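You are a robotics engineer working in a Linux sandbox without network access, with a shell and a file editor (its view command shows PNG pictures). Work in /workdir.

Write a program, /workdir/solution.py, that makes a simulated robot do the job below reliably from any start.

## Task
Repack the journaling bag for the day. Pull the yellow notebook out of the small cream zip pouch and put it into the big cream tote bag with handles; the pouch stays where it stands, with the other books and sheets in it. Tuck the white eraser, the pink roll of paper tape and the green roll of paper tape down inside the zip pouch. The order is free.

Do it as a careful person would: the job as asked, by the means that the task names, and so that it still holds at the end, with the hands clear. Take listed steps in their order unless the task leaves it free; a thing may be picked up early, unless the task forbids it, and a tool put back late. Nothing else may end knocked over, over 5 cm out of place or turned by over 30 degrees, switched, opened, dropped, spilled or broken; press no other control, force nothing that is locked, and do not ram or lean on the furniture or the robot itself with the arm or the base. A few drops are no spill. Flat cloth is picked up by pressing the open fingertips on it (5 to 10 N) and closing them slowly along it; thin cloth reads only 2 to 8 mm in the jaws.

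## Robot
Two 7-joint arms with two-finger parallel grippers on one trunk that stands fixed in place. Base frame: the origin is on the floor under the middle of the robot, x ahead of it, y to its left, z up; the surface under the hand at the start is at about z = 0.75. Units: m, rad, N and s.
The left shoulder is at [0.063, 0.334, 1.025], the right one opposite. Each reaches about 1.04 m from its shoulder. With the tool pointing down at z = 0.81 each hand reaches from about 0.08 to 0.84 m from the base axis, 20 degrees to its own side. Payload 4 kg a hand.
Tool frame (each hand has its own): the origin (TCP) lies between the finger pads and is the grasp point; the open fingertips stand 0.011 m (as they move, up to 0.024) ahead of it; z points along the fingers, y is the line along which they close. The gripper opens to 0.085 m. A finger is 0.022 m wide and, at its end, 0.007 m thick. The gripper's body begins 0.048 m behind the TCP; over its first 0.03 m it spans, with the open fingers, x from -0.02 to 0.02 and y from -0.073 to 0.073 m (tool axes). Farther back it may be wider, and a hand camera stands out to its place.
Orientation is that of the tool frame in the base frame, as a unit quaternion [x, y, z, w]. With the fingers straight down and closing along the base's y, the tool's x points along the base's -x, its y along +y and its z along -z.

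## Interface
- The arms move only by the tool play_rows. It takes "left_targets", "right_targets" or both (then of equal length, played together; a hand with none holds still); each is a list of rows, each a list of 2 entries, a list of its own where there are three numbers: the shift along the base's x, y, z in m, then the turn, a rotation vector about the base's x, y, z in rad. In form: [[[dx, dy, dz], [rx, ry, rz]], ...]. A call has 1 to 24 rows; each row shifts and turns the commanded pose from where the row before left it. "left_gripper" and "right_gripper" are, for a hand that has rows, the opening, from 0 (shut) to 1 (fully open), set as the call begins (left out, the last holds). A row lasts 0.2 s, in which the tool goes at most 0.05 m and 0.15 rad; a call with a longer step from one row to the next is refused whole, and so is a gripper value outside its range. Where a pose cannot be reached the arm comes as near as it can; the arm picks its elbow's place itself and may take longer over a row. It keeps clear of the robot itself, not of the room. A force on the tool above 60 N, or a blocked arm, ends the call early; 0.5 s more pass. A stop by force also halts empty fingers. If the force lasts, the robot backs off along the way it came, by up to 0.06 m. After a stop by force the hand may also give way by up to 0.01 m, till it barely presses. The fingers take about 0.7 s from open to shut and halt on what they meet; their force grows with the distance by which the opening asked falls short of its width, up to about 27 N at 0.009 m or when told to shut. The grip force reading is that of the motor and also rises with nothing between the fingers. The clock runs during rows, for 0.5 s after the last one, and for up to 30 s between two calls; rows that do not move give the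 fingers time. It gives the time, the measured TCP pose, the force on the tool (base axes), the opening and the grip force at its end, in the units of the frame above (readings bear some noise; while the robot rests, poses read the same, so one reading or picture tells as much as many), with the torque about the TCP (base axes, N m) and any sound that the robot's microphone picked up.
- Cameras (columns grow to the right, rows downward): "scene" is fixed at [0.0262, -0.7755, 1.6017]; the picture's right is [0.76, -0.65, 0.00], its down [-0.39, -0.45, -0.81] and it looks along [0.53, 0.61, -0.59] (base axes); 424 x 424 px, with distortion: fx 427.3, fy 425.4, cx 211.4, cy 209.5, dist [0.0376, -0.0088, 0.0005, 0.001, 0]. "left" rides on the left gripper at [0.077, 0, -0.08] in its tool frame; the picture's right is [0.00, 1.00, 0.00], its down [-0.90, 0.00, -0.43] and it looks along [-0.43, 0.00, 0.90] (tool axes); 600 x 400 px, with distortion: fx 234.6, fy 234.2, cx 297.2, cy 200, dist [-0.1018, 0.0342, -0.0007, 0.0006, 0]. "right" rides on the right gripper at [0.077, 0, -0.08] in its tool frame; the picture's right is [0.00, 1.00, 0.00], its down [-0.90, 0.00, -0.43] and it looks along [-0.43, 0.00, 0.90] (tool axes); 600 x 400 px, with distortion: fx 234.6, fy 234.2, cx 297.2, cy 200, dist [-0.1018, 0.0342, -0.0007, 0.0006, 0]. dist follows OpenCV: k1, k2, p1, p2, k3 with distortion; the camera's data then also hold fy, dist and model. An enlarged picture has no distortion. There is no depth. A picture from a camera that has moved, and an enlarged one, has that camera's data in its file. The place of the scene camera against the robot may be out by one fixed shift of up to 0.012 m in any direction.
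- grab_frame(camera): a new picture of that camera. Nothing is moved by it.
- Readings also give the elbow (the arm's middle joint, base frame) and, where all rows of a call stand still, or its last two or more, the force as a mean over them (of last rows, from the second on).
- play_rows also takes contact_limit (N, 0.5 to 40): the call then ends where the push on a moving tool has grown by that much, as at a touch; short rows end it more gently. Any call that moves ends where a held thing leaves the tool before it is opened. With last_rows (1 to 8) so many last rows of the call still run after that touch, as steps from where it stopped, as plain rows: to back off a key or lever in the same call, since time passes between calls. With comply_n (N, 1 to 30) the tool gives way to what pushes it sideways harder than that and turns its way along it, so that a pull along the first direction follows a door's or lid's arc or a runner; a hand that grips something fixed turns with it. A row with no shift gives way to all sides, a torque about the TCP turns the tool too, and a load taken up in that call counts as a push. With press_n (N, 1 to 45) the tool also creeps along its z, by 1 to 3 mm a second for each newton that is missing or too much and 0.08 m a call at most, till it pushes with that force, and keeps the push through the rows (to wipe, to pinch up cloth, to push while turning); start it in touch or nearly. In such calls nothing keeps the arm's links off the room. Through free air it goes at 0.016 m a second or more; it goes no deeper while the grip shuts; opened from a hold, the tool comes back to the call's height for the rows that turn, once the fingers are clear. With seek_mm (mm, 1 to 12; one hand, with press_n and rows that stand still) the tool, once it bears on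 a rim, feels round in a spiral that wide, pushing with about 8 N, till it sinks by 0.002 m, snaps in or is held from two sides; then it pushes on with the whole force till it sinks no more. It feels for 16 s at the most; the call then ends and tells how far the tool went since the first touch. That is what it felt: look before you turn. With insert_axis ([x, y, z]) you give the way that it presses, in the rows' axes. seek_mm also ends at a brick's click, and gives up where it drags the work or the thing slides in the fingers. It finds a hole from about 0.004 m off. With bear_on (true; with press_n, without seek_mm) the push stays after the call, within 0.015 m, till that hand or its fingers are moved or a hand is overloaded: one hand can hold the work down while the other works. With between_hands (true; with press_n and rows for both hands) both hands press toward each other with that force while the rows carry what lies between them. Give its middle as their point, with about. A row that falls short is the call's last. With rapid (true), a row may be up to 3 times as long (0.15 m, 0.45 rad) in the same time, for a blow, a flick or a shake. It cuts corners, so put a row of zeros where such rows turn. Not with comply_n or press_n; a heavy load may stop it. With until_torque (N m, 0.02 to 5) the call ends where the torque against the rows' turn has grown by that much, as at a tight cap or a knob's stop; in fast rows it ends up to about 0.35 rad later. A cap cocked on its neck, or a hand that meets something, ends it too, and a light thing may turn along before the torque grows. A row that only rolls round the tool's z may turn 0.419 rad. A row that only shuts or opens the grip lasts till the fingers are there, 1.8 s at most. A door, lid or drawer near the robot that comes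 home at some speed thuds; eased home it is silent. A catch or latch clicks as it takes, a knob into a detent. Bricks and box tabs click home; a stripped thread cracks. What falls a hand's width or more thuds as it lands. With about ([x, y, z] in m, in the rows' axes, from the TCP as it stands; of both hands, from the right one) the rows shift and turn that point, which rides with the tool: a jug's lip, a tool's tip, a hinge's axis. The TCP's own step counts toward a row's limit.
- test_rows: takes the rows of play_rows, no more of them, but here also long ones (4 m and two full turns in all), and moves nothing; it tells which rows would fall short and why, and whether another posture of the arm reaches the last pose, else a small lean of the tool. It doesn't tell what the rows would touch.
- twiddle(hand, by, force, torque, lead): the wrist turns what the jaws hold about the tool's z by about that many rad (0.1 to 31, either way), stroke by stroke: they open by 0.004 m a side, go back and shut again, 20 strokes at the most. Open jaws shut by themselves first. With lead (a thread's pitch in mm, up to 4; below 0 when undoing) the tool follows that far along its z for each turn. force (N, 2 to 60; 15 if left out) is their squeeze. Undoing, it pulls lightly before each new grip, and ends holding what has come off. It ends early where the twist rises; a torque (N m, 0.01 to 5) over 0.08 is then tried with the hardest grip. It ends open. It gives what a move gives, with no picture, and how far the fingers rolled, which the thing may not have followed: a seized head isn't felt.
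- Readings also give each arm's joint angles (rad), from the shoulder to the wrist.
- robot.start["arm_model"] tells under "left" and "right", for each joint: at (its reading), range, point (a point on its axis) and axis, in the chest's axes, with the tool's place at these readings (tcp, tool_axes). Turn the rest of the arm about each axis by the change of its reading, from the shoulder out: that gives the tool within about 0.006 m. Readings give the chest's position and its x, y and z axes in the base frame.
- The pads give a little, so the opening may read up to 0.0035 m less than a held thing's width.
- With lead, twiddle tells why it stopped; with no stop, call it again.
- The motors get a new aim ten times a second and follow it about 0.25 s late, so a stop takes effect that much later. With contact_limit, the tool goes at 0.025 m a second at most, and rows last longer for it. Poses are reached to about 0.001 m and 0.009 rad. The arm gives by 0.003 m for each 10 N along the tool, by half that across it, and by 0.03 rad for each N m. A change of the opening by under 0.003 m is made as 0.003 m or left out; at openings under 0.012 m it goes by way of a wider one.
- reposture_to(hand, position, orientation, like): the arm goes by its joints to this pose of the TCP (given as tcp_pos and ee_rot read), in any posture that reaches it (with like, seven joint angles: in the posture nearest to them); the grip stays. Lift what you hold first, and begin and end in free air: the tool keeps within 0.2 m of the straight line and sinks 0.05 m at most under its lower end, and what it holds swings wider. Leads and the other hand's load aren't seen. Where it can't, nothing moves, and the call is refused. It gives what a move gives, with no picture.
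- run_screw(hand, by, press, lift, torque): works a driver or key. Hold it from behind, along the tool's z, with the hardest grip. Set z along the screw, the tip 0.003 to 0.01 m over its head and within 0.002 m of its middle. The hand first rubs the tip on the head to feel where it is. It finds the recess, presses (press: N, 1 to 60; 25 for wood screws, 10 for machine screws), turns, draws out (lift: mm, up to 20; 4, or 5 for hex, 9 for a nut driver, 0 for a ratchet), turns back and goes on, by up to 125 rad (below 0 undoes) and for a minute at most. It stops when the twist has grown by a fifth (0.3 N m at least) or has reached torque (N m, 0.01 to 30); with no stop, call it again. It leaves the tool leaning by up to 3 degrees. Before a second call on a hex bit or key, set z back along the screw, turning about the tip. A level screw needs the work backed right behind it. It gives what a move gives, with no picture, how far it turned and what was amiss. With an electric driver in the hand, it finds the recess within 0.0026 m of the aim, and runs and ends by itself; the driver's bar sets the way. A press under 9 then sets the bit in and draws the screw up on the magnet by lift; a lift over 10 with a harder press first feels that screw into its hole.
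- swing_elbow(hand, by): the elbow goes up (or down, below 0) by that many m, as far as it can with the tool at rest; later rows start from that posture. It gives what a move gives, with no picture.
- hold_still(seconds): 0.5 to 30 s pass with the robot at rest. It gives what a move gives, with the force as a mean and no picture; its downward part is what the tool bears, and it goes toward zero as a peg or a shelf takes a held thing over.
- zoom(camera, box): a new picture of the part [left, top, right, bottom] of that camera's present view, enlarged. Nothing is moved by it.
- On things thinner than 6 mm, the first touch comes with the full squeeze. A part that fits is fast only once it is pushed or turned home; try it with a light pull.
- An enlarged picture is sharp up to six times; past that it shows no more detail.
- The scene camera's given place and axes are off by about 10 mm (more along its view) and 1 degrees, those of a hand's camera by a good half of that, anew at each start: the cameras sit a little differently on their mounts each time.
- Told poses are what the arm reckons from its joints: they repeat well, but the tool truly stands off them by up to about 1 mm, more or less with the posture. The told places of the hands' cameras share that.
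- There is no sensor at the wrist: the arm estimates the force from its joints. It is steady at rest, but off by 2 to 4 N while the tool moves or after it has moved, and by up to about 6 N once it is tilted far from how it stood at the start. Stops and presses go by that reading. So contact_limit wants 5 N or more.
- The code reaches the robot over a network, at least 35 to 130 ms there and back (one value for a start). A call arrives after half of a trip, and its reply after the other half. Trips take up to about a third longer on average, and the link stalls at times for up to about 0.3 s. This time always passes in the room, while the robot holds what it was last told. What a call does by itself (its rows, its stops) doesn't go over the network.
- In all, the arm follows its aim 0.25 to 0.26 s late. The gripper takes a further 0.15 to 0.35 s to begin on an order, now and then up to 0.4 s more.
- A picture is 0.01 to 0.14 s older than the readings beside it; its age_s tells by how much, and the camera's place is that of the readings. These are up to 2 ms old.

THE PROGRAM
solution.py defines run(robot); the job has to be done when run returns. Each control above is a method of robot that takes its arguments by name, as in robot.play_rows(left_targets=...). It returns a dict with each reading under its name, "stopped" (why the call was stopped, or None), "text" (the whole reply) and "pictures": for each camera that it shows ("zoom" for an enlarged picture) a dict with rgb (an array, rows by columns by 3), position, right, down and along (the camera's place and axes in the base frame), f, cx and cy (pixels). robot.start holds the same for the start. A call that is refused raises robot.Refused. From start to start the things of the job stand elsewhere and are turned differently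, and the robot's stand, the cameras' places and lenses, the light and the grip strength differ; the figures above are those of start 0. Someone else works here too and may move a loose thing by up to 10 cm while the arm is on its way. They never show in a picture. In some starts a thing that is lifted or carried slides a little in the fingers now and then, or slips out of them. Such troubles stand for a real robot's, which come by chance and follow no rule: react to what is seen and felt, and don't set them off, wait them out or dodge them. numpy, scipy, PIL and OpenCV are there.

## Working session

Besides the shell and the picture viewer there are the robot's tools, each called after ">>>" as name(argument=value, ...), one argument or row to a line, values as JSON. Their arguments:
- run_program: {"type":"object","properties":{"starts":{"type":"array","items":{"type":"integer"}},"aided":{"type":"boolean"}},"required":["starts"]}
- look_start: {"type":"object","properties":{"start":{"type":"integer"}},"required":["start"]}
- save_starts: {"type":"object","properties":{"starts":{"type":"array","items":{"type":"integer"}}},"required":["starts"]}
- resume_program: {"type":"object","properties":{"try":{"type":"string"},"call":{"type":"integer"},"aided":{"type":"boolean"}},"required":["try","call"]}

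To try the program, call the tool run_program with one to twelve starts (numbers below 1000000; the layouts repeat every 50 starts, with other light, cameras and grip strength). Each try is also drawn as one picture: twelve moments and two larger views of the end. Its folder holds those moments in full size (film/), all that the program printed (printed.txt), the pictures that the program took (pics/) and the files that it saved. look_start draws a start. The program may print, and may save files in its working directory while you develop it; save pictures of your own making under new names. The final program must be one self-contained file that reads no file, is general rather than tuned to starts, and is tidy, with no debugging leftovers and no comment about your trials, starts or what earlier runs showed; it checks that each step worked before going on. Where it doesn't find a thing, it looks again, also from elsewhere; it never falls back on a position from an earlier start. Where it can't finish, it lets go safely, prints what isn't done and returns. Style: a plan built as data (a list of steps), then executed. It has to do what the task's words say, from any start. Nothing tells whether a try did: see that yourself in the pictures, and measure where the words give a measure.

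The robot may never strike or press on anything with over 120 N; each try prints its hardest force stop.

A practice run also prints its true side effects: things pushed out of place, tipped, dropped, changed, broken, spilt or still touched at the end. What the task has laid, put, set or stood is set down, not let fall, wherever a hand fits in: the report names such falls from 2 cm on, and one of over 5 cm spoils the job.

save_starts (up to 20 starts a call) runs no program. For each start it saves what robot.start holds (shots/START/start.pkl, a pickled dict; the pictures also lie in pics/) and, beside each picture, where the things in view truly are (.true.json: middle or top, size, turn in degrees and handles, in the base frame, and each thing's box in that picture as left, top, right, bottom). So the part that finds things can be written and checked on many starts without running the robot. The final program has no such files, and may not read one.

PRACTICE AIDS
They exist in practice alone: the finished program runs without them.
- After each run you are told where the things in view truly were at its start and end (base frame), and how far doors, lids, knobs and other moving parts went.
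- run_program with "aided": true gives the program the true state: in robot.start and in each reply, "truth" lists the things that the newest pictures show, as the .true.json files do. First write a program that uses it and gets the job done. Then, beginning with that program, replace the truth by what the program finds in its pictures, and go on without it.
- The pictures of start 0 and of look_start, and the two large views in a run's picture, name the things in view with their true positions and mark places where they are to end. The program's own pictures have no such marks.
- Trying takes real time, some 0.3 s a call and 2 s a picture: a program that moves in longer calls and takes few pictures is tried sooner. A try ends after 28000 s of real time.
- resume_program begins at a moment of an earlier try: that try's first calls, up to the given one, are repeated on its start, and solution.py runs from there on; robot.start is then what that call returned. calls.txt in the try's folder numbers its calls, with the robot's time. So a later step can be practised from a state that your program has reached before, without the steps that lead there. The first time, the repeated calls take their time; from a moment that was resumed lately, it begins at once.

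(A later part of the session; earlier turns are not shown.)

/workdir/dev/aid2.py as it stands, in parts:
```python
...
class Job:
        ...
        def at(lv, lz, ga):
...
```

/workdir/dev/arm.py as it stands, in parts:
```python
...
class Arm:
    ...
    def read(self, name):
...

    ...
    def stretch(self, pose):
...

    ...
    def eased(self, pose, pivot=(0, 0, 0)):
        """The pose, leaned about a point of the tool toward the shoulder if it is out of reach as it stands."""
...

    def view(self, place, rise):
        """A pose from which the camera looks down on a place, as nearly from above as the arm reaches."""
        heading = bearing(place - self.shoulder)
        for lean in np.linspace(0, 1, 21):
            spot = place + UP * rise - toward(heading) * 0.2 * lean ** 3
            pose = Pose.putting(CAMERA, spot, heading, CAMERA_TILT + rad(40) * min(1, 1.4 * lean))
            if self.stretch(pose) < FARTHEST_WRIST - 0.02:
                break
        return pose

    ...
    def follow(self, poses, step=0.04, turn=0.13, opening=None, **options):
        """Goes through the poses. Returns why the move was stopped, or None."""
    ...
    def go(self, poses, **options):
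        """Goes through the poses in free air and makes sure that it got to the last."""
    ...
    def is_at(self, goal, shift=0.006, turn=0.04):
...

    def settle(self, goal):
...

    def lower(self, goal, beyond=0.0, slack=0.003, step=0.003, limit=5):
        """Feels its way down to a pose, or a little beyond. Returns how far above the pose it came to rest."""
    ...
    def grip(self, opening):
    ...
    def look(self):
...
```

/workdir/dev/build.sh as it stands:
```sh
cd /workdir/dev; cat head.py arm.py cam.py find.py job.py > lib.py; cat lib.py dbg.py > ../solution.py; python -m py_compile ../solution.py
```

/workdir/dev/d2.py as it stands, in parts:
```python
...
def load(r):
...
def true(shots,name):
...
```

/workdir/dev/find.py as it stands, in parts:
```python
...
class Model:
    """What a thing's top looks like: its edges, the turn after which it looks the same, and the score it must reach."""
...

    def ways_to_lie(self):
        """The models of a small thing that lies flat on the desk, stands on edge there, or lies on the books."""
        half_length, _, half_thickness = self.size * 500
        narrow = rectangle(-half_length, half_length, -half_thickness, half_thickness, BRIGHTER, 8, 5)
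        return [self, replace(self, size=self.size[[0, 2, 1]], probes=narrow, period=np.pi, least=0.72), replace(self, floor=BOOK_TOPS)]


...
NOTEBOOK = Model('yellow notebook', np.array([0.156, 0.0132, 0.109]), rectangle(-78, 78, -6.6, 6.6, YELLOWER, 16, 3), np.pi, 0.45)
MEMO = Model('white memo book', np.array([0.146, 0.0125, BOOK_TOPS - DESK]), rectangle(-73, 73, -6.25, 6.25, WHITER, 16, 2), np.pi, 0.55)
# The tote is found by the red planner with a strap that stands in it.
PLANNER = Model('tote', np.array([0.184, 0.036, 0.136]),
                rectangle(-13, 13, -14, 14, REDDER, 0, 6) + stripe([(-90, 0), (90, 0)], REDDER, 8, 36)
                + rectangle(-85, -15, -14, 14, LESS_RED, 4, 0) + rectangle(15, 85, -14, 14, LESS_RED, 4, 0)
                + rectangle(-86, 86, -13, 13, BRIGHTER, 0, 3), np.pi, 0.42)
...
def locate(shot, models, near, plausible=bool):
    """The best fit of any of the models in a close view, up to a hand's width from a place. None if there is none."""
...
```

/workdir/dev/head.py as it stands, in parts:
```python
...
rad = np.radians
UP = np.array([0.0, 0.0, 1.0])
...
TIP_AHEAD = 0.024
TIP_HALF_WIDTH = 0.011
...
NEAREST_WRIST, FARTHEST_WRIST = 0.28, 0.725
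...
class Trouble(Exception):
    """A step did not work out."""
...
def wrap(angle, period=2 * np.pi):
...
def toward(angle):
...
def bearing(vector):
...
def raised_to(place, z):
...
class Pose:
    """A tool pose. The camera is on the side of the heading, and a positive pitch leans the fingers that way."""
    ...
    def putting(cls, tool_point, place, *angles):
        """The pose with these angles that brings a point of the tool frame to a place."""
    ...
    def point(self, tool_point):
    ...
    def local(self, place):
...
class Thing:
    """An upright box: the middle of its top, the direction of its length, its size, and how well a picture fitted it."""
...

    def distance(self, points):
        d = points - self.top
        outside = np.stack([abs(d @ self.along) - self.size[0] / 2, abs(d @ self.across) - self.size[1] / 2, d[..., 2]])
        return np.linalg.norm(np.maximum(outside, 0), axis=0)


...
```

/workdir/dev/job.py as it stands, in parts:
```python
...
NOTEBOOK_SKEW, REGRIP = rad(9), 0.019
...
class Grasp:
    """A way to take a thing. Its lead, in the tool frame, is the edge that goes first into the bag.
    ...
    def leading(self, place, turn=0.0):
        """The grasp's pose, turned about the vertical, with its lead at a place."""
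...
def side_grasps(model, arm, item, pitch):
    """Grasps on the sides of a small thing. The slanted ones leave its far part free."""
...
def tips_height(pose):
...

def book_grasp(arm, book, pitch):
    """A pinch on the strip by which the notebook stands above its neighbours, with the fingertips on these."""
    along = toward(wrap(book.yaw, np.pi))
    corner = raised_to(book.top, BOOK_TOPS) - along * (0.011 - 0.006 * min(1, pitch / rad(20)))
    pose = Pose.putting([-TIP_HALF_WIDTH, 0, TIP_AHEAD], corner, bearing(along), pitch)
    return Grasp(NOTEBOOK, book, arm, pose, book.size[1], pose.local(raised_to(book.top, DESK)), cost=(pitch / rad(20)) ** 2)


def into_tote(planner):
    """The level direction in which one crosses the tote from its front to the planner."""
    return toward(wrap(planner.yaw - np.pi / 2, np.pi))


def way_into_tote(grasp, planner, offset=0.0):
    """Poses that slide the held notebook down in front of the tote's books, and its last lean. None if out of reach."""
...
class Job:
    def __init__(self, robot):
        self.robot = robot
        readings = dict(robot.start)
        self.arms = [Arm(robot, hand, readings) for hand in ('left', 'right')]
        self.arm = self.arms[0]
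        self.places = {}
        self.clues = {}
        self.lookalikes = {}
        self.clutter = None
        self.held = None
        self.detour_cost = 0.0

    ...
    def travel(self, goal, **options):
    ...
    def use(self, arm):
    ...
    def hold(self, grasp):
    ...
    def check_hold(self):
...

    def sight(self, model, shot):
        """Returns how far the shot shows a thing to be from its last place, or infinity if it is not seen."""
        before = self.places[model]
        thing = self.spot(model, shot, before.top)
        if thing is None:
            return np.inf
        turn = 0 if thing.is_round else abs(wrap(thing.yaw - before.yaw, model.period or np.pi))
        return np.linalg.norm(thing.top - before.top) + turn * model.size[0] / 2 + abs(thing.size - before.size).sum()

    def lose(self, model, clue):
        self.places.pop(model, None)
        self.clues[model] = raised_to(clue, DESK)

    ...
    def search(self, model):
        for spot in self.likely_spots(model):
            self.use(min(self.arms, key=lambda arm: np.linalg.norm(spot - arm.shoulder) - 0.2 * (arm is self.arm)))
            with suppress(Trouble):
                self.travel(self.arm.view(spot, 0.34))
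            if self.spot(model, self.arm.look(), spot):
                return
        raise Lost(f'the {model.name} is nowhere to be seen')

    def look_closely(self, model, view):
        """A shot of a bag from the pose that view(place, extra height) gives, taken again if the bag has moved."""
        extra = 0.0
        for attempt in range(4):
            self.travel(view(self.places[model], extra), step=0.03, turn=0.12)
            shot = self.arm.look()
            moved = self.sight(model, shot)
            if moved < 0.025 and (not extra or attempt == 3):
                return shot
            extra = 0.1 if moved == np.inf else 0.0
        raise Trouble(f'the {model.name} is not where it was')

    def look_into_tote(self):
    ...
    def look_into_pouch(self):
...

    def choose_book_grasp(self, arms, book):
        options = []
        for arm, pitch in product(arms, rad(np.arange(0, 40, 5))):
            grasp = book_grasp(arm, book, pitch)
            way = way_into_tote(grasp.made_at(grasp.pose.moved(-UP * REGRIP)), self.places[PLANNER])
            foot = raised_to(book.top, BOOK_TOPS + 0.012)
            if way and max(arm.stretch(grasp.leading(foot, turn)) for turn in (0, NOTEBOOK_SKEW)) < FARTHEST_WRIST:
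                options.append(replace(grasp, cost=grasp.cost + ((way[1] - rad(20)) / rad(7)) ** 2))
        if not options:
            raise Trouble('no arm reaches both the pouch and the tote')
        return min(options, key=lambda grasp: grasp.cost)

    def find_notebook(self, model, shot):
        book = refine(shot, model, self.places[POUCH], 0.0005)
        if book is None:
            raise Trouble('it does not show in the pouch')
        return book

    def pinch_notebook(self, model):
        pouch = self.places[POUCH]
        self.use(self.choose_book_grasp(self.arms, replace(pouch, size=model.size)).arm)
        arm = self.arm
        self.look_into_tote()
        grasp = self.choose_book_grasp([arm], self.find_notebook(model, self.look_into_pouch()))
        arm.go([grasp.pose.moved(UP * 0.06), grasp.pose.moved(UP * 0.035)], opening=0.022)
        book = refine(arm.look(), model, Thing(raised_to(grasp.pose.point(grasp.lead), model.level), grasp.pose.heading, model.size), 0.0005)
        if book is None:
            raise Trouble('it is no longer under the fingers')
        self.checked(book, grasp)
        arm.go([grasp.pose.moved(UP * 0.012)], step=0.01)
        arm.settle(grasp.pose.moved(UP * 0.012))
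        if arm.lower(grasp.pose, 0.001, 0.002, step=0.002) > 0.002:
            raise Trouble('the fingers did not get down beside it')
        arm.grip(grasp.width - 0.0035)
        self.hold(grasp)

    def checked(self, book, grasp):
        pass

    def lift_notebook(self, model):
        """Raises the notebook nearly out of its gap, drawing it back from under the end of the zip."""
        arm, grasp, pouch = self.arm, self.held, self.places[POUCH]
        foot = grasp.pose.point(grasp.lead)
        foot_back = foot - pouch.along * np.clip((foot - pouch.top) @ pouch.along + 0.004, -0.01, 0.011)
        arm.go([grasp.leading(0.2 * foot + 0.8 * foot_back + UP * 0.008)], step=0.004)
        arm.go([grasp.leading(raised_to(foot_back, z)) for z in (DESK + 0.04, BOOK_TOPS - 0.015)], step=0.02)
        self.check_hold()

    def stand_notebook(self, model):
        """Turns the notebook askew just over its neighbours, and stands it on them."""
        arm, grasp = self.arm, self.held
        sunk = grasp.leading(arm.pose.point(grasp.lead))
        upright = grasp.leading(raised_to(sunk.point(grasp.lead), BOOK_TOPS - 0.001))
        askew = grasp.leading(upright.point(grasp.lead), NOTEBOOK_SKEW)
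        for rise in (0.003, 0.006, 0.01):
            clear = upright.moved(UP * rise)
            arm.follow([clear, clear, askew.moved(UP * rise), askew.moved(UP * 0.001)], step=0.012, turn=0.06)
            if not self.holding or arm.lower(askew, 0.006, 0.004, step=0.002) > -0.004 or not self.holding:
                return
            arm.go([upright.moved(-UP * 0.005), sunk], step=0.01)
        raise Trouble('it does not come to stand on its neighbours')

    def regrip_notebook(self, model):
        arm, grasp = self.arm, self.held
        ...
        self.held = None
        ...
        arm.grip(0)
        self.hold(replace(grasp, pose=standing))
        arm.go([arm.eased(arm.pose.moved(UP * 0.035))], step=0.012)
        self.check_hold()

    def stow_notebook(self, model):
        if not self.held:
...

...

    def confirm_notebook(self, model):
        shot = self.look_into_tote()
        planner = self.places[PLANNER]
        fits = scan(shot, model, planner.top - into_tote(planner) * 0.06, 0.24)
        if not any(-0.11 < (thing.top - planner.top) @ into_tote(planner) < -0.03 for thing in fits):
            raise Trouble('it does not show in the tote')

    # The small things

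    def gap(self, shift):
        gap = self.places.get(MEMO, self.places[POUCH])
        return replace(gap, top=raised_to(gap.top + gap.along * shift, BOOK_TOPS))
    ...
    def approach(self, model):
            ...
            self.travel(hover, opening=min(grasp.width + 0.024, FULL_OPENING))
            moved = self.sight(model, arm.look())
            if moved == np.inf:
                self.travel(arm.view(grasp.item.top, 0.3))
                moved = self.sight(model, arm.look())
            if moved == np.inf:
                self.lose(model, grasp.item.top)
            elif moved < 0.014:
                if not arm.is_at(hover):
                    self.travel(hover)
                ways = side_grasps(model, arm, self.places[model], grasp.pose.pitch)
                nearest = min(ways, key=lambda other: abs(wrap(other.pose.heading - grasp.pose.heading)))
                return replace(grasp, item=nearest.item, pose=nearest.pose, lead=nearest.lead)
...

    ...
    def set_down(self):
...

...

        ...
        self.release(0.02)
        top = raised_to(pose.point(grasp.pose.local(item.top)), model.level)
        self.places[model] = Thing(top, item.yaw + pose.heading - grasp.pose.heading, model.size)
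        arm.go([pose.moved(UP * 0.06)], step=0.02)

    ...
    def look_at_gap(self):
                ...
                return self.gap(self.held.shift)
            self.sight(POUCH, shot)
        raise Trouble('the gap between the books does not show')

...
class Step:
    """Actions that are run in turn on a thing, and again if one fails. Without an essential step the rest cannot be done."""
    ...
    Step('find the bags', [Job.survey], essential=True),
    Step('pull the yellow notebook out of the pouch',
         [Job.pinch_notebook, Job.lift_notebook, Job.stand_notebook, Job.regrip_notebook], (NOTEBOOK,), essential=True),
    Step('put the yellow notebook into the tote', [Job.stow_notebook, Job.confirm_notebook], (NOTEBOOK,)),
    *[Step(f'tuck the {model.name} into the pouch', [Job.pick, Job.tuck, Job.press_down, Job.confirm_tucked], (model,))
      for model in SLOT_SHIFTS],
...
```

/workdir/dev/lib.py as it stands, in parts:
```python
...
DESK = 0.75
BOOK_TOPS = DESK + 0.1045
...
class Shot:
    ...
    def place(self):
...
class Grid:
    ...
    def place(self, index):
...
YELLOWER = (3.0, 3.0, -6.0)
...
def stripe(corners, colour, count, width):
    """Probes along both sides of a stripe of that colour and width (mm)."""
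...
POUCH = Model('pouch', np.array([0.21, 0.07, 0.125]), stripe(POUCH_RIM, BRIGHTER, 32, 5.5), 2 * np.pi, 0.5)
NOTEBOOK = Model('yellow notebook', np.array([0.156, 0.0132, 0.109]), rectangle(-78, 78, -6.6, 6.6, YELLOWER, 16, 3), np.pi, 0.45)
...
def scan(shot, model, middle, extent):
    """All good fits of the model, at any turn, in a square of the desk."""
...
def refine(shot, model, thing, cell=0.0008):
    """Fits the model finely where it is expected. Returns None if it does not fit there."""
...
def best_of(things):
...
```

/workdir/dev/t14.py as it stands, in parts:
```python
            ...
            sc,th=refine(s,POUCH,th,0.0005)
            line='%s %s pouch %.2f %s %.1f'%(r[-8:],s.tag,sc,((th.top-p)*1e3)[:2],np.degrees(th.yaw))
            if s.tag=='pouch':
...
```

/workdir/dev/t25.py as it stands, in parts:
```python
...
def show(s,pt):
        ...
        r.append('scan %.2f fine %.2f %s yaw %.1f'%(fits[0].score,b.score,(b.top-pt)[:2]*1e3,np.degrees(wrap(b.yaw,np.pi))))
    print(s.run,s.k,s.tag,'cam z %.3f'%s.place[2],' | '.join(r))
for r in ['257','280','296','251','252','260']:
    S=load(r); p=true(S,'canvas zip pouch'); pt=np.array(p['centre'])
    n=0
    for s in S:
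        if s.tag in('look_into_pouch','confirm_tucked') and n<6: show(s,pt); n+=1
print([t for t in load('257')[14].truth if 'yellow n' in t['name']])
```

View /workdir/v/a.png

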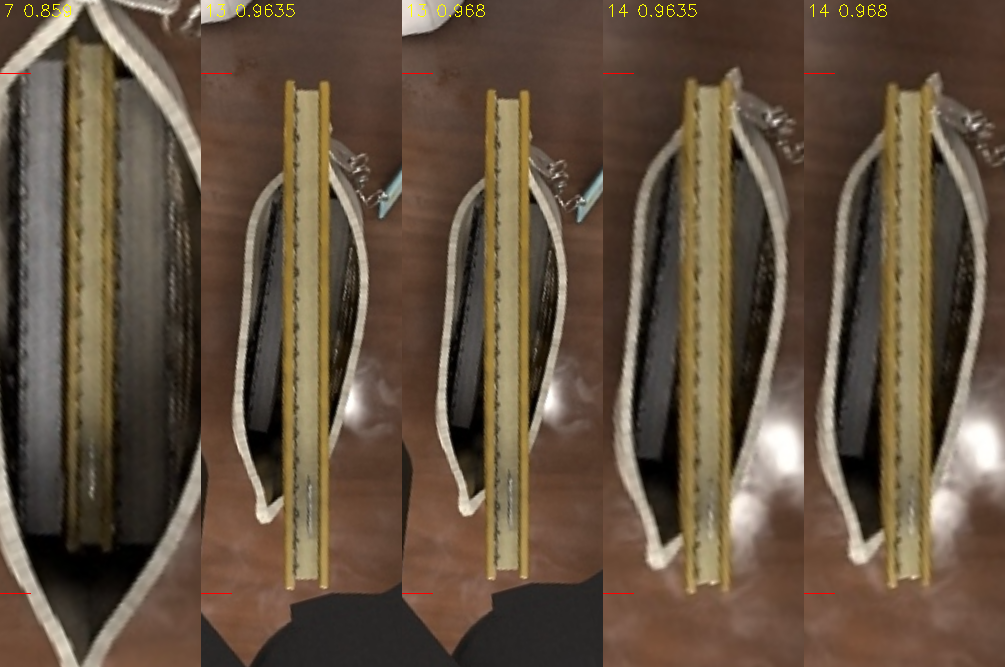

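```bash
cd /workdir/dev; cat > t27.py <<'EOF'
from d2 import *
def covers(v,w): return [p for s in (-v,v) for p in stripe([(-77,s),(77,s)],YELLOWER,12,w)]
def show(s,pt,probes):
    r=[]
    for fl in (DESK,BOOK_TOPS):
        m=replace(NOTEBOOK,floor=fl,least=-1)
        fits=scan(s,m,pt,0.22)[:2]
        fits=[refine(s,m,f,0.0008) for f in fits]
        b=best_of(refine(s,replace(m,probes=probes),f,0.0006) for f in fits)
        r.append('%.2f %s'%(b.score,(b.top-pt)[:2]*1e3))
    m=replace(POUCH,least=-1); p=best_of(refine(s,m,f) for f in scan(s,m,pt,0.3)[:1])
    print(s.run,s.k,s.tag,'cam z %.3f'%s.place[2],' | '.join(r),' pouch %.2f'%p.score)
for r in ['257','280','296']:
    S=load(r); p=true(S,'canvas zip pouch'); pt=np.array(p['centre'])
    n=0
    for s in S:
        if s.tag in('look_into_pouch','confirm_tucked') and n<6: show(s,pt,covers(5.3,2.8)); n+=1
EOF
python t27.py
```

```text
035_start257 7 look_into_pouch cam z 1.083 0.68 [9.86 0.33] | 0.35 [23.85  6.26]  pouch 0.89
035_start257 10 look_into_pouch cam z 1.082 0.59 [1.76 1.67] | 0.32 [28.62  3.52]  pouch 0.89
035_start257 13 look_into_pouch cam z 1.083 0.41 [ 33.46 -18.85] | 0.82 [-3.3  -3.26]  pouch 0.44
035_start257 14 look_into_pouch cam z 1.183 0.50 [-9.55 -4.95] | 0.60 [-10.    -1.91]  pouch 0.40
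035_start257 15 look_into_pouch cam z 1.184 0.49 [ 1.57 -4.79] | 0.62 [-9.   -2.51]  pouch 0.39
035_start257 16 look_into_pouch cam z 1.183 0.50 [-35.77  -4.72] | 0.59 [-0.4  -1.64]  pouch 0.40
035_start280 7 look_into_pouch cam z 1.080 0.55 [7.56 0.09] | 0.33 [-28.98  10.43]  pouch 0.78
035_start280 10 look_into_pouch cam z 1.079 0.51 [-8.06  3.03] | 0.32 [28.14  2.36]  pouch 0.80
035_start280 15 confirm_tucked cam z 1.109 0.17 [-11.88   1.7 ] | 0.13 [-84.38  20.51]  pouch 0.75
035_start280 20 confirm_tucked cam z 1.109 0.18 [-28.46   4.57] | 0.14 [-84.2   21.57]  pouch 0.76
035_start280 24 confirm_tucked cam z 1.107 0.20 [-20.58  35.32] | 0.13 [-61.34  25.51]  pouch 0.77
035_start296 7 look_into_pouch cam z 1.062 0.57 [5.95 0.12] | 0.35 [-26.32  -6.19]  pouch 0.88
035_start296 12 confirm_tucked cam z 1.103 0.28 [-8.91 32.21] | 0.18 [-14.15   9.42]  pouch 0.83
035_start296 15 confirm_tucked cam z 1.115 0.21 [17.68 30.05] | 0.17 [-74.61  20.4 ]  pouch 0.81
035_start296 18 confirm_tucked cam z 1.102 0.26 [ 8.24 -1.17] | 0.15 [  0.73 -24.29]  pouch 0.82
```

```bash
cd /workdir/dev; python - <<'EOF'
import re
def sub(path, old, new, count=1):
    s = open(path).read()
    assert s.count(old) >= 1, (path, old[:60])
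    open(path, 'w').write(s.replace(old, new, count))

sub('arm.py', '''    def view(self, place, rise):
        """A pose from which the camera looks down on a place, as nearly from above as the arm reaches."""
        heading = bearing(place - self.shoulder)
        for lean in np.linspace(0, 1, 21):
            spot = place + UP * rise - toward(heading) * 0.2 * lean ** 3
''', '''    def view(self, place, rise, aside=0.0):
        """A pose from which the camera looks down on a place, as nearly from above (or from aside) as the arm reaches."""
        heading = bearing(place - self.shoulder)
        for lean in np.linspace(0, 1, 21):
            spot = place + UP * rise - toward(heading) * 0.2 * lean ** 3 + toward(heading + np.pi / 2) * self.side * aside
''')

sub('head.py', '''    def distance(self, points):''', '''    def shift_from(self, other):
        """How far the ends of this thing are from where the other's are."""
        turn = 0 if self.is_round else abs(wrap(self.yaw - other.yaw, np.pi))
        return np.linalg.norm(self.top - other.top) + turn * self.size[0] / 2 + abs(self.size - other.size).sum()

    def distance(self, points):''')

sub('find.py', '''MEMO = Model(''', '''NOTEBOOK_ON_BOOKS = replace(NOTEBOOK, floor=BOOK_TOPS)
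MEMO = Model(''')
sub('find.py', '''    def ways_to_lie(self):''', '''    def at(self, place, yaw):
        return Thing(raised_to(place, self.level), yaw, self.size)

    def ways_to_lie(self):''')

s = open('job.py').read()
a = s.index('def book_grasp('); b = s.index('def into_tote(')
s = s[:a] + '''def book_grasp(arm, book, pitch):
    """A pinch on the notebook's top. In its gap only a strip of it is free, and the fingertips rest on its neighbours."""
    along = toward(wrap(book.yaw, np.pi))
    depth = NOTEBOOK.level - BOOK_TOPS + REGRIP * book.is_raised
    corner = book.top - UP * depth - along * (0.011 - 0.006 * min(1, pitch / rad(20)))
    pose = Pose.putting([-TIP_HALF_WIDTH, 0, TIP_AHEAD], corner, bearing(along), pitch)
    return Grasp(NOTEBOOK, book, arm, pose, book.size[1], pose.local(raised_to(book.top, book.floor)), cost=(pitch / rad(20)) ** 2)


''' + s[b:]

a = s.index('    def sight(self, model, shot):'); b = s.index('    def lose(self')
s = s[:a] + '''    def look_around(self, model, near):
        """Looks for a small thing from above and, as glare may hide it there, from one side."""
        for aside in (0.0, 0.15):
            with suppress(Trouble):
                self.travel(self.arm.view(near, 0.33, aside))
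            thing = self.spot(model, self.arm.look(), near)
            if thing:
                return thing
        return None

''' + s[b:]

s = s.replace('''            with suppress(Trouble):
                self.travel(self.arm.view(spot, 0.34))
            if self.spot(model, self.arm.look(), spot):
                return
''', '''            if self.look_around(model, spot):
                return
''')

s = s.replace('''            self.travel(view(self.places[model], extra), step=0.03, turn=0.12)
            shot = self.arm.look()
            moved = self.sight(model, shot)
            if moved < 0.025 and (not extra or attempt == 3):
                return shot
            extra = 0.1 if moved == np.inf else 0.0
''', '''            before = self.places[model]
            self.travel(view(before, extra), step=0.03, turn=0.12)
            shot = self.arm.look()
            bag = self.spot(model, shot, before.top)
            if bag and bag.shift_from(before) < 0.025 and (not extra or attempt == 3):
                return shot
            extra = 0.0 if bag else 0.1
''')

a = s.index('    def choose_book_grasp('); b = s.index('    def lift_notebook(')
s = s[:a] + '''    def choose_book_grasp(self, arms, book):
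        options = []
        for arm, pitch in product(arms, rad(np.arange(0, 40, 5))):
            grasp = book_grasp(arm, book, pitch)
            way = way_into_tote(book_grasp(arm, NOTEBOOK_ON_BOOKS.at(book.top, book.yaw), pitch), self.places[PLANNER])
            foot = raised_to(book.top, BOOK_TOPS + 0.012)
            if way and max(arm.stretch(grasp.leading(foot, turn)) for turn in (0, NOTEBOOK_SKEW)) < FARTHEST_WRIST:
                options.append(replace(grasp, cost=grasp.cost + ((way[1] - rad(20)) / rad(7)) ** 2))
        if not options:
            raise Trouble('no arm reaches both the pouch and the tote')
        return min(options, key=lambda grasp: grasp.cost)

    def notebook_in_pouch(self):
        """The notebook as it stands on its neighbours or in its gap. None if it does neither."""
        pouch = self.places[POUCH]
        self.travel(self.arm.view(pouch.top, 0.27), step=0.03, turn=0.12)
        return (locate(self.arm.look(), [NOTEBOOK_ON_BOOKS], pouch.top)
                or refine(self.look_into_pouch(), NOTEBOOK, self.places[POUCH], 0.0005))

    def pinch_notebook(self):
        pouch = self.places[POUCH]
        self.use(self.choose_book_grasp(self.arms, NOTEBOOK.at(pouch.top, pouch.yaw)).arm)
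        arm = self.arm
        self.look_into_tote()
        book = self.notebook_in_pouch()
        if book is None:
            return
        grasp = self.choose_book_grasp([arm], book)
        level_with_top = grasp.pose.moved(UP * (book.top[2] - tips_height(grasp.pose)))
        arm.go([level_with_top.moved(UP * 0.055), level_with_top.moved(UP * 0.03)], opening=0.032 if book.is_raised else 0.022)
        again = refine(arm.look(), replace(NOTEBOOK, floor=book.floor), book, 0.0005)
        if again is None:
            raise Trouble('it is no longer under the fingers')
        self.checked(again, grasp)
        arm.go([level_with_top.moved(UP * 0.0075)], step=0.01)
        arm.settle(level_with_top.moved(UP * 0.0075))
        if arm.lower(grasp.pose, 0.001, 0.002, step=0.002) > 0.002:
            raise Trouble('the fingers did not get down beside it')
        arm.grip(0 if book.is_raised else grasp.width - 0.0035)
        self.hold(grasp)

    def checked(self, book, grasp):
        pass

    def deepen_grip(self):
        if self.held and not self.held.item.is_raised:
            self.lift_notebook()
            self.stand_notebook()
            self.regrip_notebook()

''' + s[b:]
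for n in ('lift_notebook', 'stand_notebook', 'regrip_notebook', 'stow_notebook', 'confirm_notebook'):
    s = s.replace(f'def {n}(self, model):', f'def {n}(self):')
s = s.replace('''        self.hold(replace(grasp, pose=standing))
        arm.go([arm.eased(arm.pose.moved(UP * 0.035))], step=0.012)
        self.check_hold()
''', '''        self.hold(replace(grasp, pose=standing))
''')
s = s.replace('''        arm = self.arm
        arm.follow([arm.eased(arm.pose.moved(UP * 0.075 - toward(arm.pose.heading) * 0.03))], step=0.025)
''', '''        arm = self.arm
        arm.go([arm.eased(arm.pose.moved(UP * 0.035))], step=0.012)
        self.check_hold()
        arm.follow([arm.eased(arm.pose.moved(UP * 0.075 - toward(arm.pose.heading) * 0.03))], step=0.025)
        self.check_hold()
''')
s = s.replace('''fits = scan(shot, model, planner.top - into_tote''', '''fits = scan(shot, NOTEBOOK, planner.top - into_tote''')
s = s.replace('''            raise Trouble('it does not show in the tote')
''', '''            raise Trouble('it does not show in the tote')

    def confirm_gap(self):
        if self.notebook_in_pouch():
            raise Trouble('the notebook is still there')
''')

s = s.replace('''            moved = self.sight(model, arm.look())
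            if moved == np.inf:
                self.travel(arm.view(grasp.item.top, 0.3))
                moved = self.sight(model, arm.look())
            if moved == np.inf:
                self.lose(model, grasp.item.top)
            elif moved < 0.014:
                if not arm.is_at(hover):
                    self.travel(hover)
                ways = side_grasps(model, arm, self.places[model], grasp.pose.pitch)
''', '''            item = self.spot(model, arm.look(), grasp.item.top) or self.look_around(model, grasp.item.top)
            if item is None:
                self.lose(model, grasp.item.top)
            elif item.shift_from(grasp.item) < 0.014:
                if not arm.is_at(hover):
                    self.travel(hover)
                ways = side_grasps(model, arm, item, grasp.pose.pitch)
''')
s = s.replace('''            self.sight(POUCH, shot)
''', '''            self.spot(POUCH, shot, pouch.top)
''')
s = s.replace('''        top = raised_to(pose.point(grasp.pose.local(item.top)), model.level)
        self.places[model] = Thing(top, item.yaw + pose.heading - grasp.pose.heading, model.size)
''', '''        self.places[model] = model.at(pose.point(grasp.pose.local(item.top)), item.yaw + pose.heading - grasp.pose.heading)
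''')
a = s.index("    Step('pull the yellow notebook out"); b = s.index("    *[Step(f'tuck")
s = s[:a] + '''    Step('move the yellow notebook from the pouch into the tote',
         [Job.pinch_notebook, Job.deepen_grip, Job.stow_notebook, Job.confirm_notebook]),
    Step('see that there is room in the pouch', [Job.confirm_gap], essential=True),
''' + s[b:]
open('job.py', 'w').write(s)
EOF
grep -n "sight(" job.py; sh build.sh
```

```text
(no output)
```

```bash
cd /workdir/dev; python - <<'EOF'
s=open('job.py').read()
old='''        return (locate(self.arm.look(), [NOTEBOOK_ON_BOOKS], pouch.top)
                or refine(self.look_into_pouch(), NOTEBOOK, self.places[POUCH], 0.0005))
'''
new='''        standing = locate(self.arm.look(), [NOTEBOOK_ON_BOOKS], pouch.top, lambda fit: pouch.distance(raised_to(fit.top, DESK)) == 0)
        return standing or refine(self.look_into_pouch(), NOTEBOOK, self.places[POUCH], 0.0005)
'''
assert old in s
open('job.py','w').write(s.replace(old,new))
EOF
sh build.sh; cd ../runs; grep -h -o "spot [a-z ]* at .*moved \[[^]]*\]" */log.txt | python -c "
import sys,re
for l in sys.stdin:
    m=re.search(r'moved \[([^]]*)\]',l); v=[float(x) for x in m.group(1).split()]
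    if abs(v[0])+abs(v[1])>15: print(l.strip())
"; grep -l "None true" */log.txt | wc -l
```

```text
spot green roll at [654.4 103.1]  score 0.95 moved [-13.2  42. ]
spot eraser at [449.1 -48.4]  score 0.71 moved [-65.5  11.4]
25
```

>>> run_program(
  starts=[257,251,301,303,305,307],
  aided=true,
)

```text
start 257: the program ran to its end; ended at 307 s after 148 calls; force stops 0; side effects: none; picture: runs/036_start257/film.png
truly, at the start (base frame, m): yellow notebook middle [0.677, -0.156, 0.808], turned 82.0 degrees; canvas tote bag middle [0.968, 0.024, 0.834]; eraser middle [0.22, -0.147, 0.756], turned 96.0 degrees; canvas zip pouch middle [0.671, -0.155, 0.808]; washi tape roll middle [0.323, 0.098, 0.757], turned -54.0 degrees; washi tape roll middle [0.517, 0.294, 0.757], turned -38.0 degrees; sticker sheet middle [0.663, -0.179, 0.807], its own corners [[0.605, -0.173, 0.751], [0.72, -0.189, 0.751], [0.72, -0.185, 0.862], [0.606, -0.17, 0.862]], 10% lying open; sticker sheet middle [0.663, -0.178, 0.805], its own corners [[0.602, -0.171, 0.751], [0.723, -0.187, 0.751], [0.723, -0.185, 0.859], [0.603, -0.169, 0.859]], 10% lying open; kraft card middle [0.666, -0.182, 0.807], its own corners [[0.621, -0.177, 0.751], [0.711, -0.189, 0.751], [0.711, -0.185, 0.863], [0.622, -0.173, 0.863]], 11% lying open; grey notebook middle [0.67, -0.17, 0.802], turned 83.0 degrees; grey notebook cover middle [0.671, -0.162, 0.803], turned to -0.0 degrees (shut 0.0, open 180.0); yellow notebook cover middle [0.678, -0.149, 0.807], turned to 0.0 degrees (shut 0.0, open 180.0); zip pull middle [0.759, -0.178, 0.877], turned to -5.7 degrees (shut 0.0, open 25.0); white memo book middle [0.679, -0.14, 0.803], turned -89.0 degrees; white memo book cover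 middle [0.68, -0.133, 0.804], turned to -0.0 degrees (shut 0.0, open 180.0); black sticker album cover middle [0.679, -0.128, 0.8], turned to -0.0 degrees (shut 0.0, open 180.0)
truly, at the end (base frame, m): yellow notebook middle [0.677, -0.156, 0.808], turned 82.0 degrees; canvas tote bag middle [0.968, 0.024, 0.834]; eraser middle [0.22, -0.147, 0.756], turned 96.0 degrees; canvas zip pouch middle [0.671, -0.155, 0.808]; washi tape roll middle [0.323, 0.098, 0.757], turned -54.0 degrees; washi tape roll middle [0.517, 0.294, 0.757], turned -38.0 degrees
truly, parts that move: grey notebook cover turns from 0 (shut) to 180 (open) degrees: -0 at the start, -0 to -0 on the way, -0 at the end; yellow notebook cover turns from 0 (shut) to 180 (open) degrees: 0 at the start, 0 to 0 on the way, 0 at the end; zip pull turns from 0 (shut) to 25 (open) degrees: -5.7 at the start, -5.7 to -5.7 on the way, -5.7 at the end; white memo book cover turns from 0 (shut) to 180 (open) degrees: -0 at the start, -0 to -0 on the way, -0 at the end; black sticker album cover turns from 0 (shut) to 180 (open) degrees: -0 at the start, -0 to -0 on the way, -0 at the end; pink sticker book cover turns from 0 (shut) to 180 (open) degrees: -0 at the start, -0 to -0 on the way, -0 at the end; key ring turns from 0 (shut) to 120 (open) degrees: -2.6 at the start, -2.6 to -2.6 on the way, -2.6 at the end; lobster clasp turns from 0 (shut) to 110 (open) degrees: -1.8 at the start, -1.8 to -1.8 on the way, -1.8 at the end
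move the yellow notebook from the pouch into the tote: it is no longer under the fingers
move the yellow notebook from the pouch into the tote: it is no longer under the fingers
move the yellow notebook from the pouch into the tote: it is no longer under the fingers
move the yellow notebook from the pouch into the tote: it is no longer under the fingers
move the yellow notebook from the pouch into the tote: it is no longer under the fingers
move the yellow notebook from the pouch into the tote: it is no longer under the fingers
NOT DONE: move the yellow notebook from the pouch into the tote
see that there is room in the pouch: the notebook is still there
see that there is room in the pouch: the notebook is still there
see that there is room in the pouch: the notebook is still there
see that there is room in the pouch: the notebook is still there
see that there is room in the pouch: the notebook is still there
see that there is room in the pouch: the notebook is still there
NOT DONE: see that there is room in the pouch
NOT DONE: tuck the pink roll into the pouch
NOT DONE: tuck the green roll into the pouch
NOT DONE: tuck the eraser into the pouch
NOT DONE: bring the hands clear

start 251: the program ran to its end; ended at 308 s after 149 calls; force stops 0; side effects: none; picture: runs/036_start251/film.png
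truly, at the start (base frame, m): yellow notebook middle [0.727, -0.006, 0.808], turned 82.0 degrees; canvas tote bag middle [1.018, 0.174, 0.834]; eraser middle [0.506, -0.125, 0.756], turned -146.0 degrees; canvas zip pouch middle [0.721, -0.005, 0.808]; washi tape roll middle [0.61, 0.179, 0.757], turned -88.0 degrees; washi tape roll middle [0.555, 0.297, 0.757], turned -151.0 degrees
truly, at the end (base frame, m): yellow notebook middle [0.727, -0.006, 0.808], turned 82.0 degrees; canvas tote bag middle [1.018, 0.174, 0.834]; eraser middle [0.506, -0.125, 0.756], turned -146.0 degrees; canvas zip pouch middle [0.721, -0.005, 0.808]; washi tape roll middle [0.61, 0.179, 0.757], turned -88.0 degrees; washi tape roll middle [0.555, 0.297, 0.757], turned -151.0 degrees
truly, parts that move: zip pull turns from 0 (shut) to 25 (open) degrees: -5.7 at the start, -5.7 to -5.7 on the way, -5.7 at the end; white memo book cover turns from 0 (shut) to 180 (open) degrees: -0 at the start, -0 to -0 on the way, -0 at the end; black sticker album cover turns from 0 (shut) to 180 (open) degrees: -0 at the start, -0 to -0 on the way, -0 at the end; yellow notebook cover turns from 0 (shut) to 180 (open) degrees: 0 at the start, 0 to 0 on the way, 0 at the end; pink sticker book cover turns from 0 (shut) to 180 (open) degrees: -0 at the start, -0 to -0 on the way, -0 at the end; key ring turns from 0 (shut) to 120 (open) degrees: -2.6 at the start, -2.6 to -2.6 on the way, -2.6 at the end; lobster clasp turns from 0 (shut) to 110 (open) degrees: -1.8 at the start, -1.8 to -1.8 on the way, -1.8 at the end; flowered planner strap turns from 0 (shut) to 90 (open) degrees: -0 at the start, -0 to -0 on the way, -0 at the end
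move the yellow notebook from the pouch into the tote: it is no longer under the fingers
move the yellow notebook from the pouch into the tote: it is no longer under the fingers
move the yellow notebook from the pouch into the tote: it is no longer under the fingers
move the yellow notebook from the pouch into the tote: it is no longer under the fingers
move the yellow notebook from the pouch into the tote: it is no longer under the fingers
move the yellow notebook from the pouch into the tote: it is no longer under the fingers
NOT DONE: move the yellow notebook from the pouch into the tote
see that there is room in the pouch: the notebook is still there
see that there is room in the pouch: the notebook is still there
see that there is room in the pouch: the notebook is still there
see that there is room in the pouch: the notebook is still there
see that there is room in the pouch: the notebook is still there
see that there is room in the pouch: the notebook is still there
NOT DONE: see that there is room in the pouch
NOT DONE: tuck the pink roll into the pouch
NOT DONE: tuck the green roll into the pouch
NOT DONE: tuck the eraser into the pouch
NOT DONE: bring the hands clear

start 301: the program ran to its end; ended at 366 s after 179 calls; force stops 0; side effects: none; picture: runs/036_start301/film.png
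truly, at the start (base frame, m): yellow notebook middle [0.727, -0.006, 0.808], turned 82.0 degrees; canvas tote bag middle [1.018, 0.174, 0.834]; eraser middle [0.506, -0.125, 0.756], turned -146.0 degrees; canvas zip pouch middle [0.721, -0.005, 0.808]; washi tape roll middle [0.61, 0.179, 0.757], turned -88.0 degrees; washi tape roll middle [0.555, 0.297, 0.757], turned -151.0 degrees
truly, at the end (base frame, m): yellow notebook middle [0.97, 0.188, 0.808], turned -3.0 degrees; canvas tote bag middle [1.017, 0.174, 0.835]; eraser middle [0.745, -0.004, 0.779], turned -7.0 degrees; canvas zip pouch middle [0.721, -0.005, 0.808]; washi tape roll middle [0.676, 0.004, 0.772], turned -8.0 degrees; washi tape roll middle [0.785, -0.011, 0.771], turned -7.0 degrees
truly, parts that move: zip pull turns from 0 (shut) to 25 (open) degrees: -5.7 at the start, -5.7 to 25 on the way, 25 at the end; white memo book cover turns from 0 (shut) to 180 (open) degrees: -0 at the start, -0 to -0 on the way, -0 at the end; yellow notebook cover turns from 0 (shut) to 180 (open) degrees: 0 at the start, 0 to 0 on the way, -0 at the end; pink sticker book cover turns from 0 (shut) to 180 (open) degrees: -0 at the start, -0 to -0 on the way, -0 at the end; key ring turns from 0 (shut) to 120 (open) degrees: -2.6 at the start, -30.3 to -2.3 on the way, -23.5 at the end; lobster clasp turns from 0 (shut) to 110 (open) degrees: -1.8 at the start, -14.5 to -1.8 on the way, -12.5 at the end; flowered planner strap turns from 0 (shut) to 90 (open) degrees: -0 at the start, -0 to -0 on the way, -0 at the end; flowered planner cover turns from 0 (shut) to 180 (open) degrees: 0 at the start, 0 to 0 on the way, 0 at the end
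move the yellow notebook from the pouch into the tote: it is no longer under the fingers
move the yellow notebook from the pouch into the tote: the left arm was stopped: stopped in row 5 (left hand): the held thing left the tool; the commanded pose is now the measured one

start 303: the program ran to its end; ended at 304 s after 148 calls; force stops 0; side effects: none; picture: runs/036_start303/film.png
truly, at the start (base frame, m): yellow notebook middle [0.677, -0.206, 0.808], turned 82.0 degrees; canvas tote bag middle [0.968, -0.026, 0.834]; eraser middle [0.492, -0.061, 0.756], turned -132.0 degrees; canvas zip pouch middle [0.671, -0.205, 0.808]; washi tape roll middle [0.421, 0.082, 0.757], turned 20.0 degrees; washi tape roll middle [0.592, -0.076, 0.757], turned -156.0 degrees
truly, at the end (base frame, m): yellow notebook middle [0.677, -0.206, 0.808], turned 82.0 degrees; canvas tote bag middle [0.968, -0.026, 0.834]; eraser middle [0.492, -0.061, 0.756], turned -132.0 degrees; canvas zip pouch middle [0.671, -0.205, 0.808]; washi tape roll middle [0.421, 0.082, 0.757], turned 20.0 degrees; washi tape roll middle [0.592, -0.076, 0.757], turned -156.0 degrees
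truly, parts that move: grey notebook cover turns from 0 (shut) to 180 (open) degrees: -0 at the start, -0 to -0 on the way, -0 at the end; zip pull turns from 0 (shut) to 25 (open) degrees: -5.7 at the start, -5.7 to -5.7 on the way, -5.7 at the end; key ring turns from 0 (shut) to 120 (open) degrees: -2.6 at the start, -2.6 to -2.6 on the way, -2.6 at the end; yellow notebook cover turns from 0 (shut) to 180 (open) degrees: 0 at the start, 0 to 0 on the way, 0 at the end; pink sticker book cover turns from 0 (shut) to 180 (open) degrees: -0 at the start, -0 to -0 on the way, -0 at the end; lobster clasp turns from 0 (shut) to 110 (open) degrees: -1.8 at the start, -1.8 to -1.8 on the way, -1.8 at the end; flowered planner strap turns from 0 (shut) to 90 (open) degrees: -0 at the start, -0 to -0 on the way, -0 at the end; flowered planner cover turns from 0 (shut) to 180 (open) degrees: 0 at the start, 0 to 0 on the way, 0 at the end
move the yellow notebook from the pouch into the tote: it is no longer under the fingers
move the yellow notebook from the pouch into the tote: it is no longer under the fingers
move the yellow notebook from the pouch into the tote: it is no longer under the fingers
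move the yellow notebook from the pouch into the tote: it is no longer under the fingers
move the yellow notebook from the pouch into the tote: it is no longer under the fingers
move the yellow notebook from the pouch into the tote: it is no longer under the fingers
NOT DONE: move the yellow notebook from the pouch into the tote
see that there is room in the pouch: the notebook is still there
see that there is room in the pouch: the notebook is still there
see that there is room in the pouch: the notebook is still there
see that there is room in the pouch: the notebook is still there
see that there is room in the pouch: the notebook is still there
see that there is room in the pouch: the notebook is still there
NOT DONE: see that there is room in the pouch
NOT DONE: tuck the pink roll into the pouch
NOT DONE: tuck the green roll into the pouch
NOT DONE: tuck the eraser into the pouch
NOT DONE: bring the hands clear

start 305: the program ran to its end; ended at 340 s after 165 calls; force stops 0; side effects: none; picture: runs/036_start305/film.png
truly, at the start (base frame, m): yellow notebook middle [0.677, -0.056, 0.808], turned 82.0 degrees; canvas tote bag middle [0.968, 0.124, 0.834]; eraser middle [0.346, -0.159, 0.756], turned 144.0 degrees; canvas zip pouch middle [0.671, -0.055, 0.808]; washi tape roll middle [0.534, -0.087, 0.757], turned 93.0 degrees; washi tape roll middle [0.435, 0.153, 0.757], turned -126.0 degrees; pen middle [0.56, -0.321, 0.76], turned -142.0 degrees; mesh pen pouch middle [0.582, -0.335, 0.765]; pink sticker book cover middle [0.594, -0.284, 0.755], turned to -0.0 degrees (shut 0.0, open 180.0); brush pen middle [0.587, -0.327, 0.761], turned 43.0 degrees; pink sticker book middle [0.593, -0.283, 0.752], turned -45.0 degrees
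truly, at the end (base frame, m): yellow notebook middle [0.916, 0.134, 0.808], turned 180.0 degrees; canvas tote bag middle [0.967, 0.124, 0.834]; canvas zip pouch middle [0.671, -0.055, 0.808]; washi tape roll middle [0.646, -0.05, 0.771], turned 172.0 degrees; washi tape roll middle [0.692, -0.055, 0.771], turned 172.0 degrees
truly, parts that move: pink sticker book cover turns from 0 (shut) to 180 (open) degrees: -0 at the start, -0 to -0 on the way, -0 at the end; flowered planner strap turns from 0 (shut) to 90 (open) degrees: -0 at the start, -0 to -0 on the way, -0 at the end; zip pull turns from 0 (shut) to 25 (open) degrees: -5.7 at the start, -5.7 to 25 on the way, 25 at the end; key ring turns from 0 (shut) to 120 (open) degrees: -2.6 at the start, -31.2 to -1.4 on the way, -20.9 at the end; lobster clasp turns from 0 (shut) to 110 (open) degrees: -1.8 at the start, -18.7 to -1.7 on the way, -10.1 at the end; grey notebook cover turns from 0 (shut) to 180 (open) degrees: -0 at the start, -0 to 0.1 on the way, 0 at the end; yellow notebook cover turns from 0 (shut) to 180 (open) degrees: 0 at the start, 0 to 0 on the way, -0 at the end; flowered planner cover turns from 0 (shut) to 180 (open) degrees: 0 at the start, 0 to 0 on the way, 0 at the end
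move the yellow notebook from the pouch into the tote: it is no longer under the fingers
move the yellow notebook from the pouch into the tote: it is no longer under the fingers

start 307: the program ran to its end; ended at 545 s after 262 calls; force stops 0; side effects: none; picture: runs/036_start307/film.png
truly, at the start (base frame, m): yellow notebook middle [0.677, -0.156, 0.808], turned 82.0 degrees; canvas tote bag middle [0.968, 0.024, 0.834]; eraser middle [0.22, -0.147, 0.756], turned 96.0 degrees; canvas zip pouch middle [0.671, -0.155, 0.808]; washi tape roll middle [0.323, 0.098, 0.757], turned -54.0 degrees; washi tape roll middle [0.517, 0.294, 0.757], turned -38.0 degrees; sticker sheet middle [0.663, -0.179, 0.807], its own corners [[0.605, -0.173, 0.751], [0.72, -0.189, 0.751], [0.72, -0.185, 0.862], [0.606, -0.169, 0.862]], 10% lying open; sticker sheet middle [0.663, -0.178, 0.805], its own corners [[0.602, -0.171, 0.751], [0.723, -0.187, 0.751], [0.724, -0.185, 0.859], [0.603, -0.169, 0.859]], 10% lying open; kraft card middle [0.666, -0.181, 0.807], its own corners [[0.621, -0.177, 0.751], [0.711, -0.189, 0.751], [0.711, -0.185, 0.863], [0.622, -0.173, 0.863]], 11% lying open; grey notebook middle [0.67, -0.17, 0.802], turned 83.0 degrees; grey notebook cover middle [0.671, -0.162, 0.803], turned to -0.0 degrees (shut 0.0, open 180.0); yellow notebook cover middle [0.678, -0.149, 0.807], turned to 0.0 degrees (shut 0.0, open 180.0); zip pull middle [0.759, -0.178, 0.877], turned to -5.7 degrees (shut 0.0, open 25.0); white memo book middle [0.679, -0.139, 0.803], turned -89.0 degrees; white memo book cover middle [0.68, -0.133, 0.804], turned to -0.0 degrees (shut 0.0, open 180.0); black sticker album cover middle [0.679, -0.128, 0.8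], turned to -0.0 degrees (shut 0.0, open 180.0)
truly, at the end (base frame, m): yellow notebook middle [0.923, 0.023, 0.808], turned 180.0 degrees; canvas tote bag middle [0.967, 0.024, 0.834]; eraser middle [0.22, -0.147, 0.756], turned 96.0 degrees; canvas zip pouch middle [0.671, -0.155, 0.808]
truly, parts that move: grey notebook cover turns from 0 (shut) to 180 (open) degrees: -0 at the start, -0 to -0 on the way, 0 at the end; yellow notebook cover turns from 0 (shut) to 180 (open) degrees: 0 at the start, -0.1 to 0 on the way, -0 at the end; zip pull turns from 0 (shut) to 25 (open) degrees: -5.7 at the start, -5.7 to 25 on the way, 25 at the end; white memo book cover turns from 0 (shut) to 180 (open) degrees: -0 at the start, -0 to -0 on the way, -0 at the end; black sticker album cover turns from 0 (shut) to 180 (open) degrees: -0 at the start, -0 to -0 on the way, -0 at the end; pink sticker book cover turns from 0 (shut) to 180 (open) degrees: -0 at the start, -0 to -0 on the way, -0 at the end; key ring turns from 0 (shut) to 120 (open) degrees: -2.6 at the start, -30.1 to 0.5 on the way, -22.1 at the end; lobster clasp turns from 0 (shut) to 110 (open) degrees: -1.8 at the start, -15.9 to -1.8 on the way, -12 at the end
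move the yellow notebook from the pouch into the tote: it is no longer under the fingers
move the yellow notebook from the pouch into the tote: it is no longer under the fingers
move the yellow notebook from the pouch into the tote: it is no longer under the fingers
move the yellow notebook from the pouch into the tote: it is no longer under the fingers
tuck the eraser into the pouch: the right arm fell short
tuck the eraser into the pouch: the right arm fell short
tuck the eraser into the pouch: the right arm fell short
tuck the eraser into the pouch: the right arm fell short
tuck the eraser into the pouch: the right arm fell short
tuck the eraser into the pouch: the right arm fell short
NOT DONE: tuck the eraser into the pouch
```

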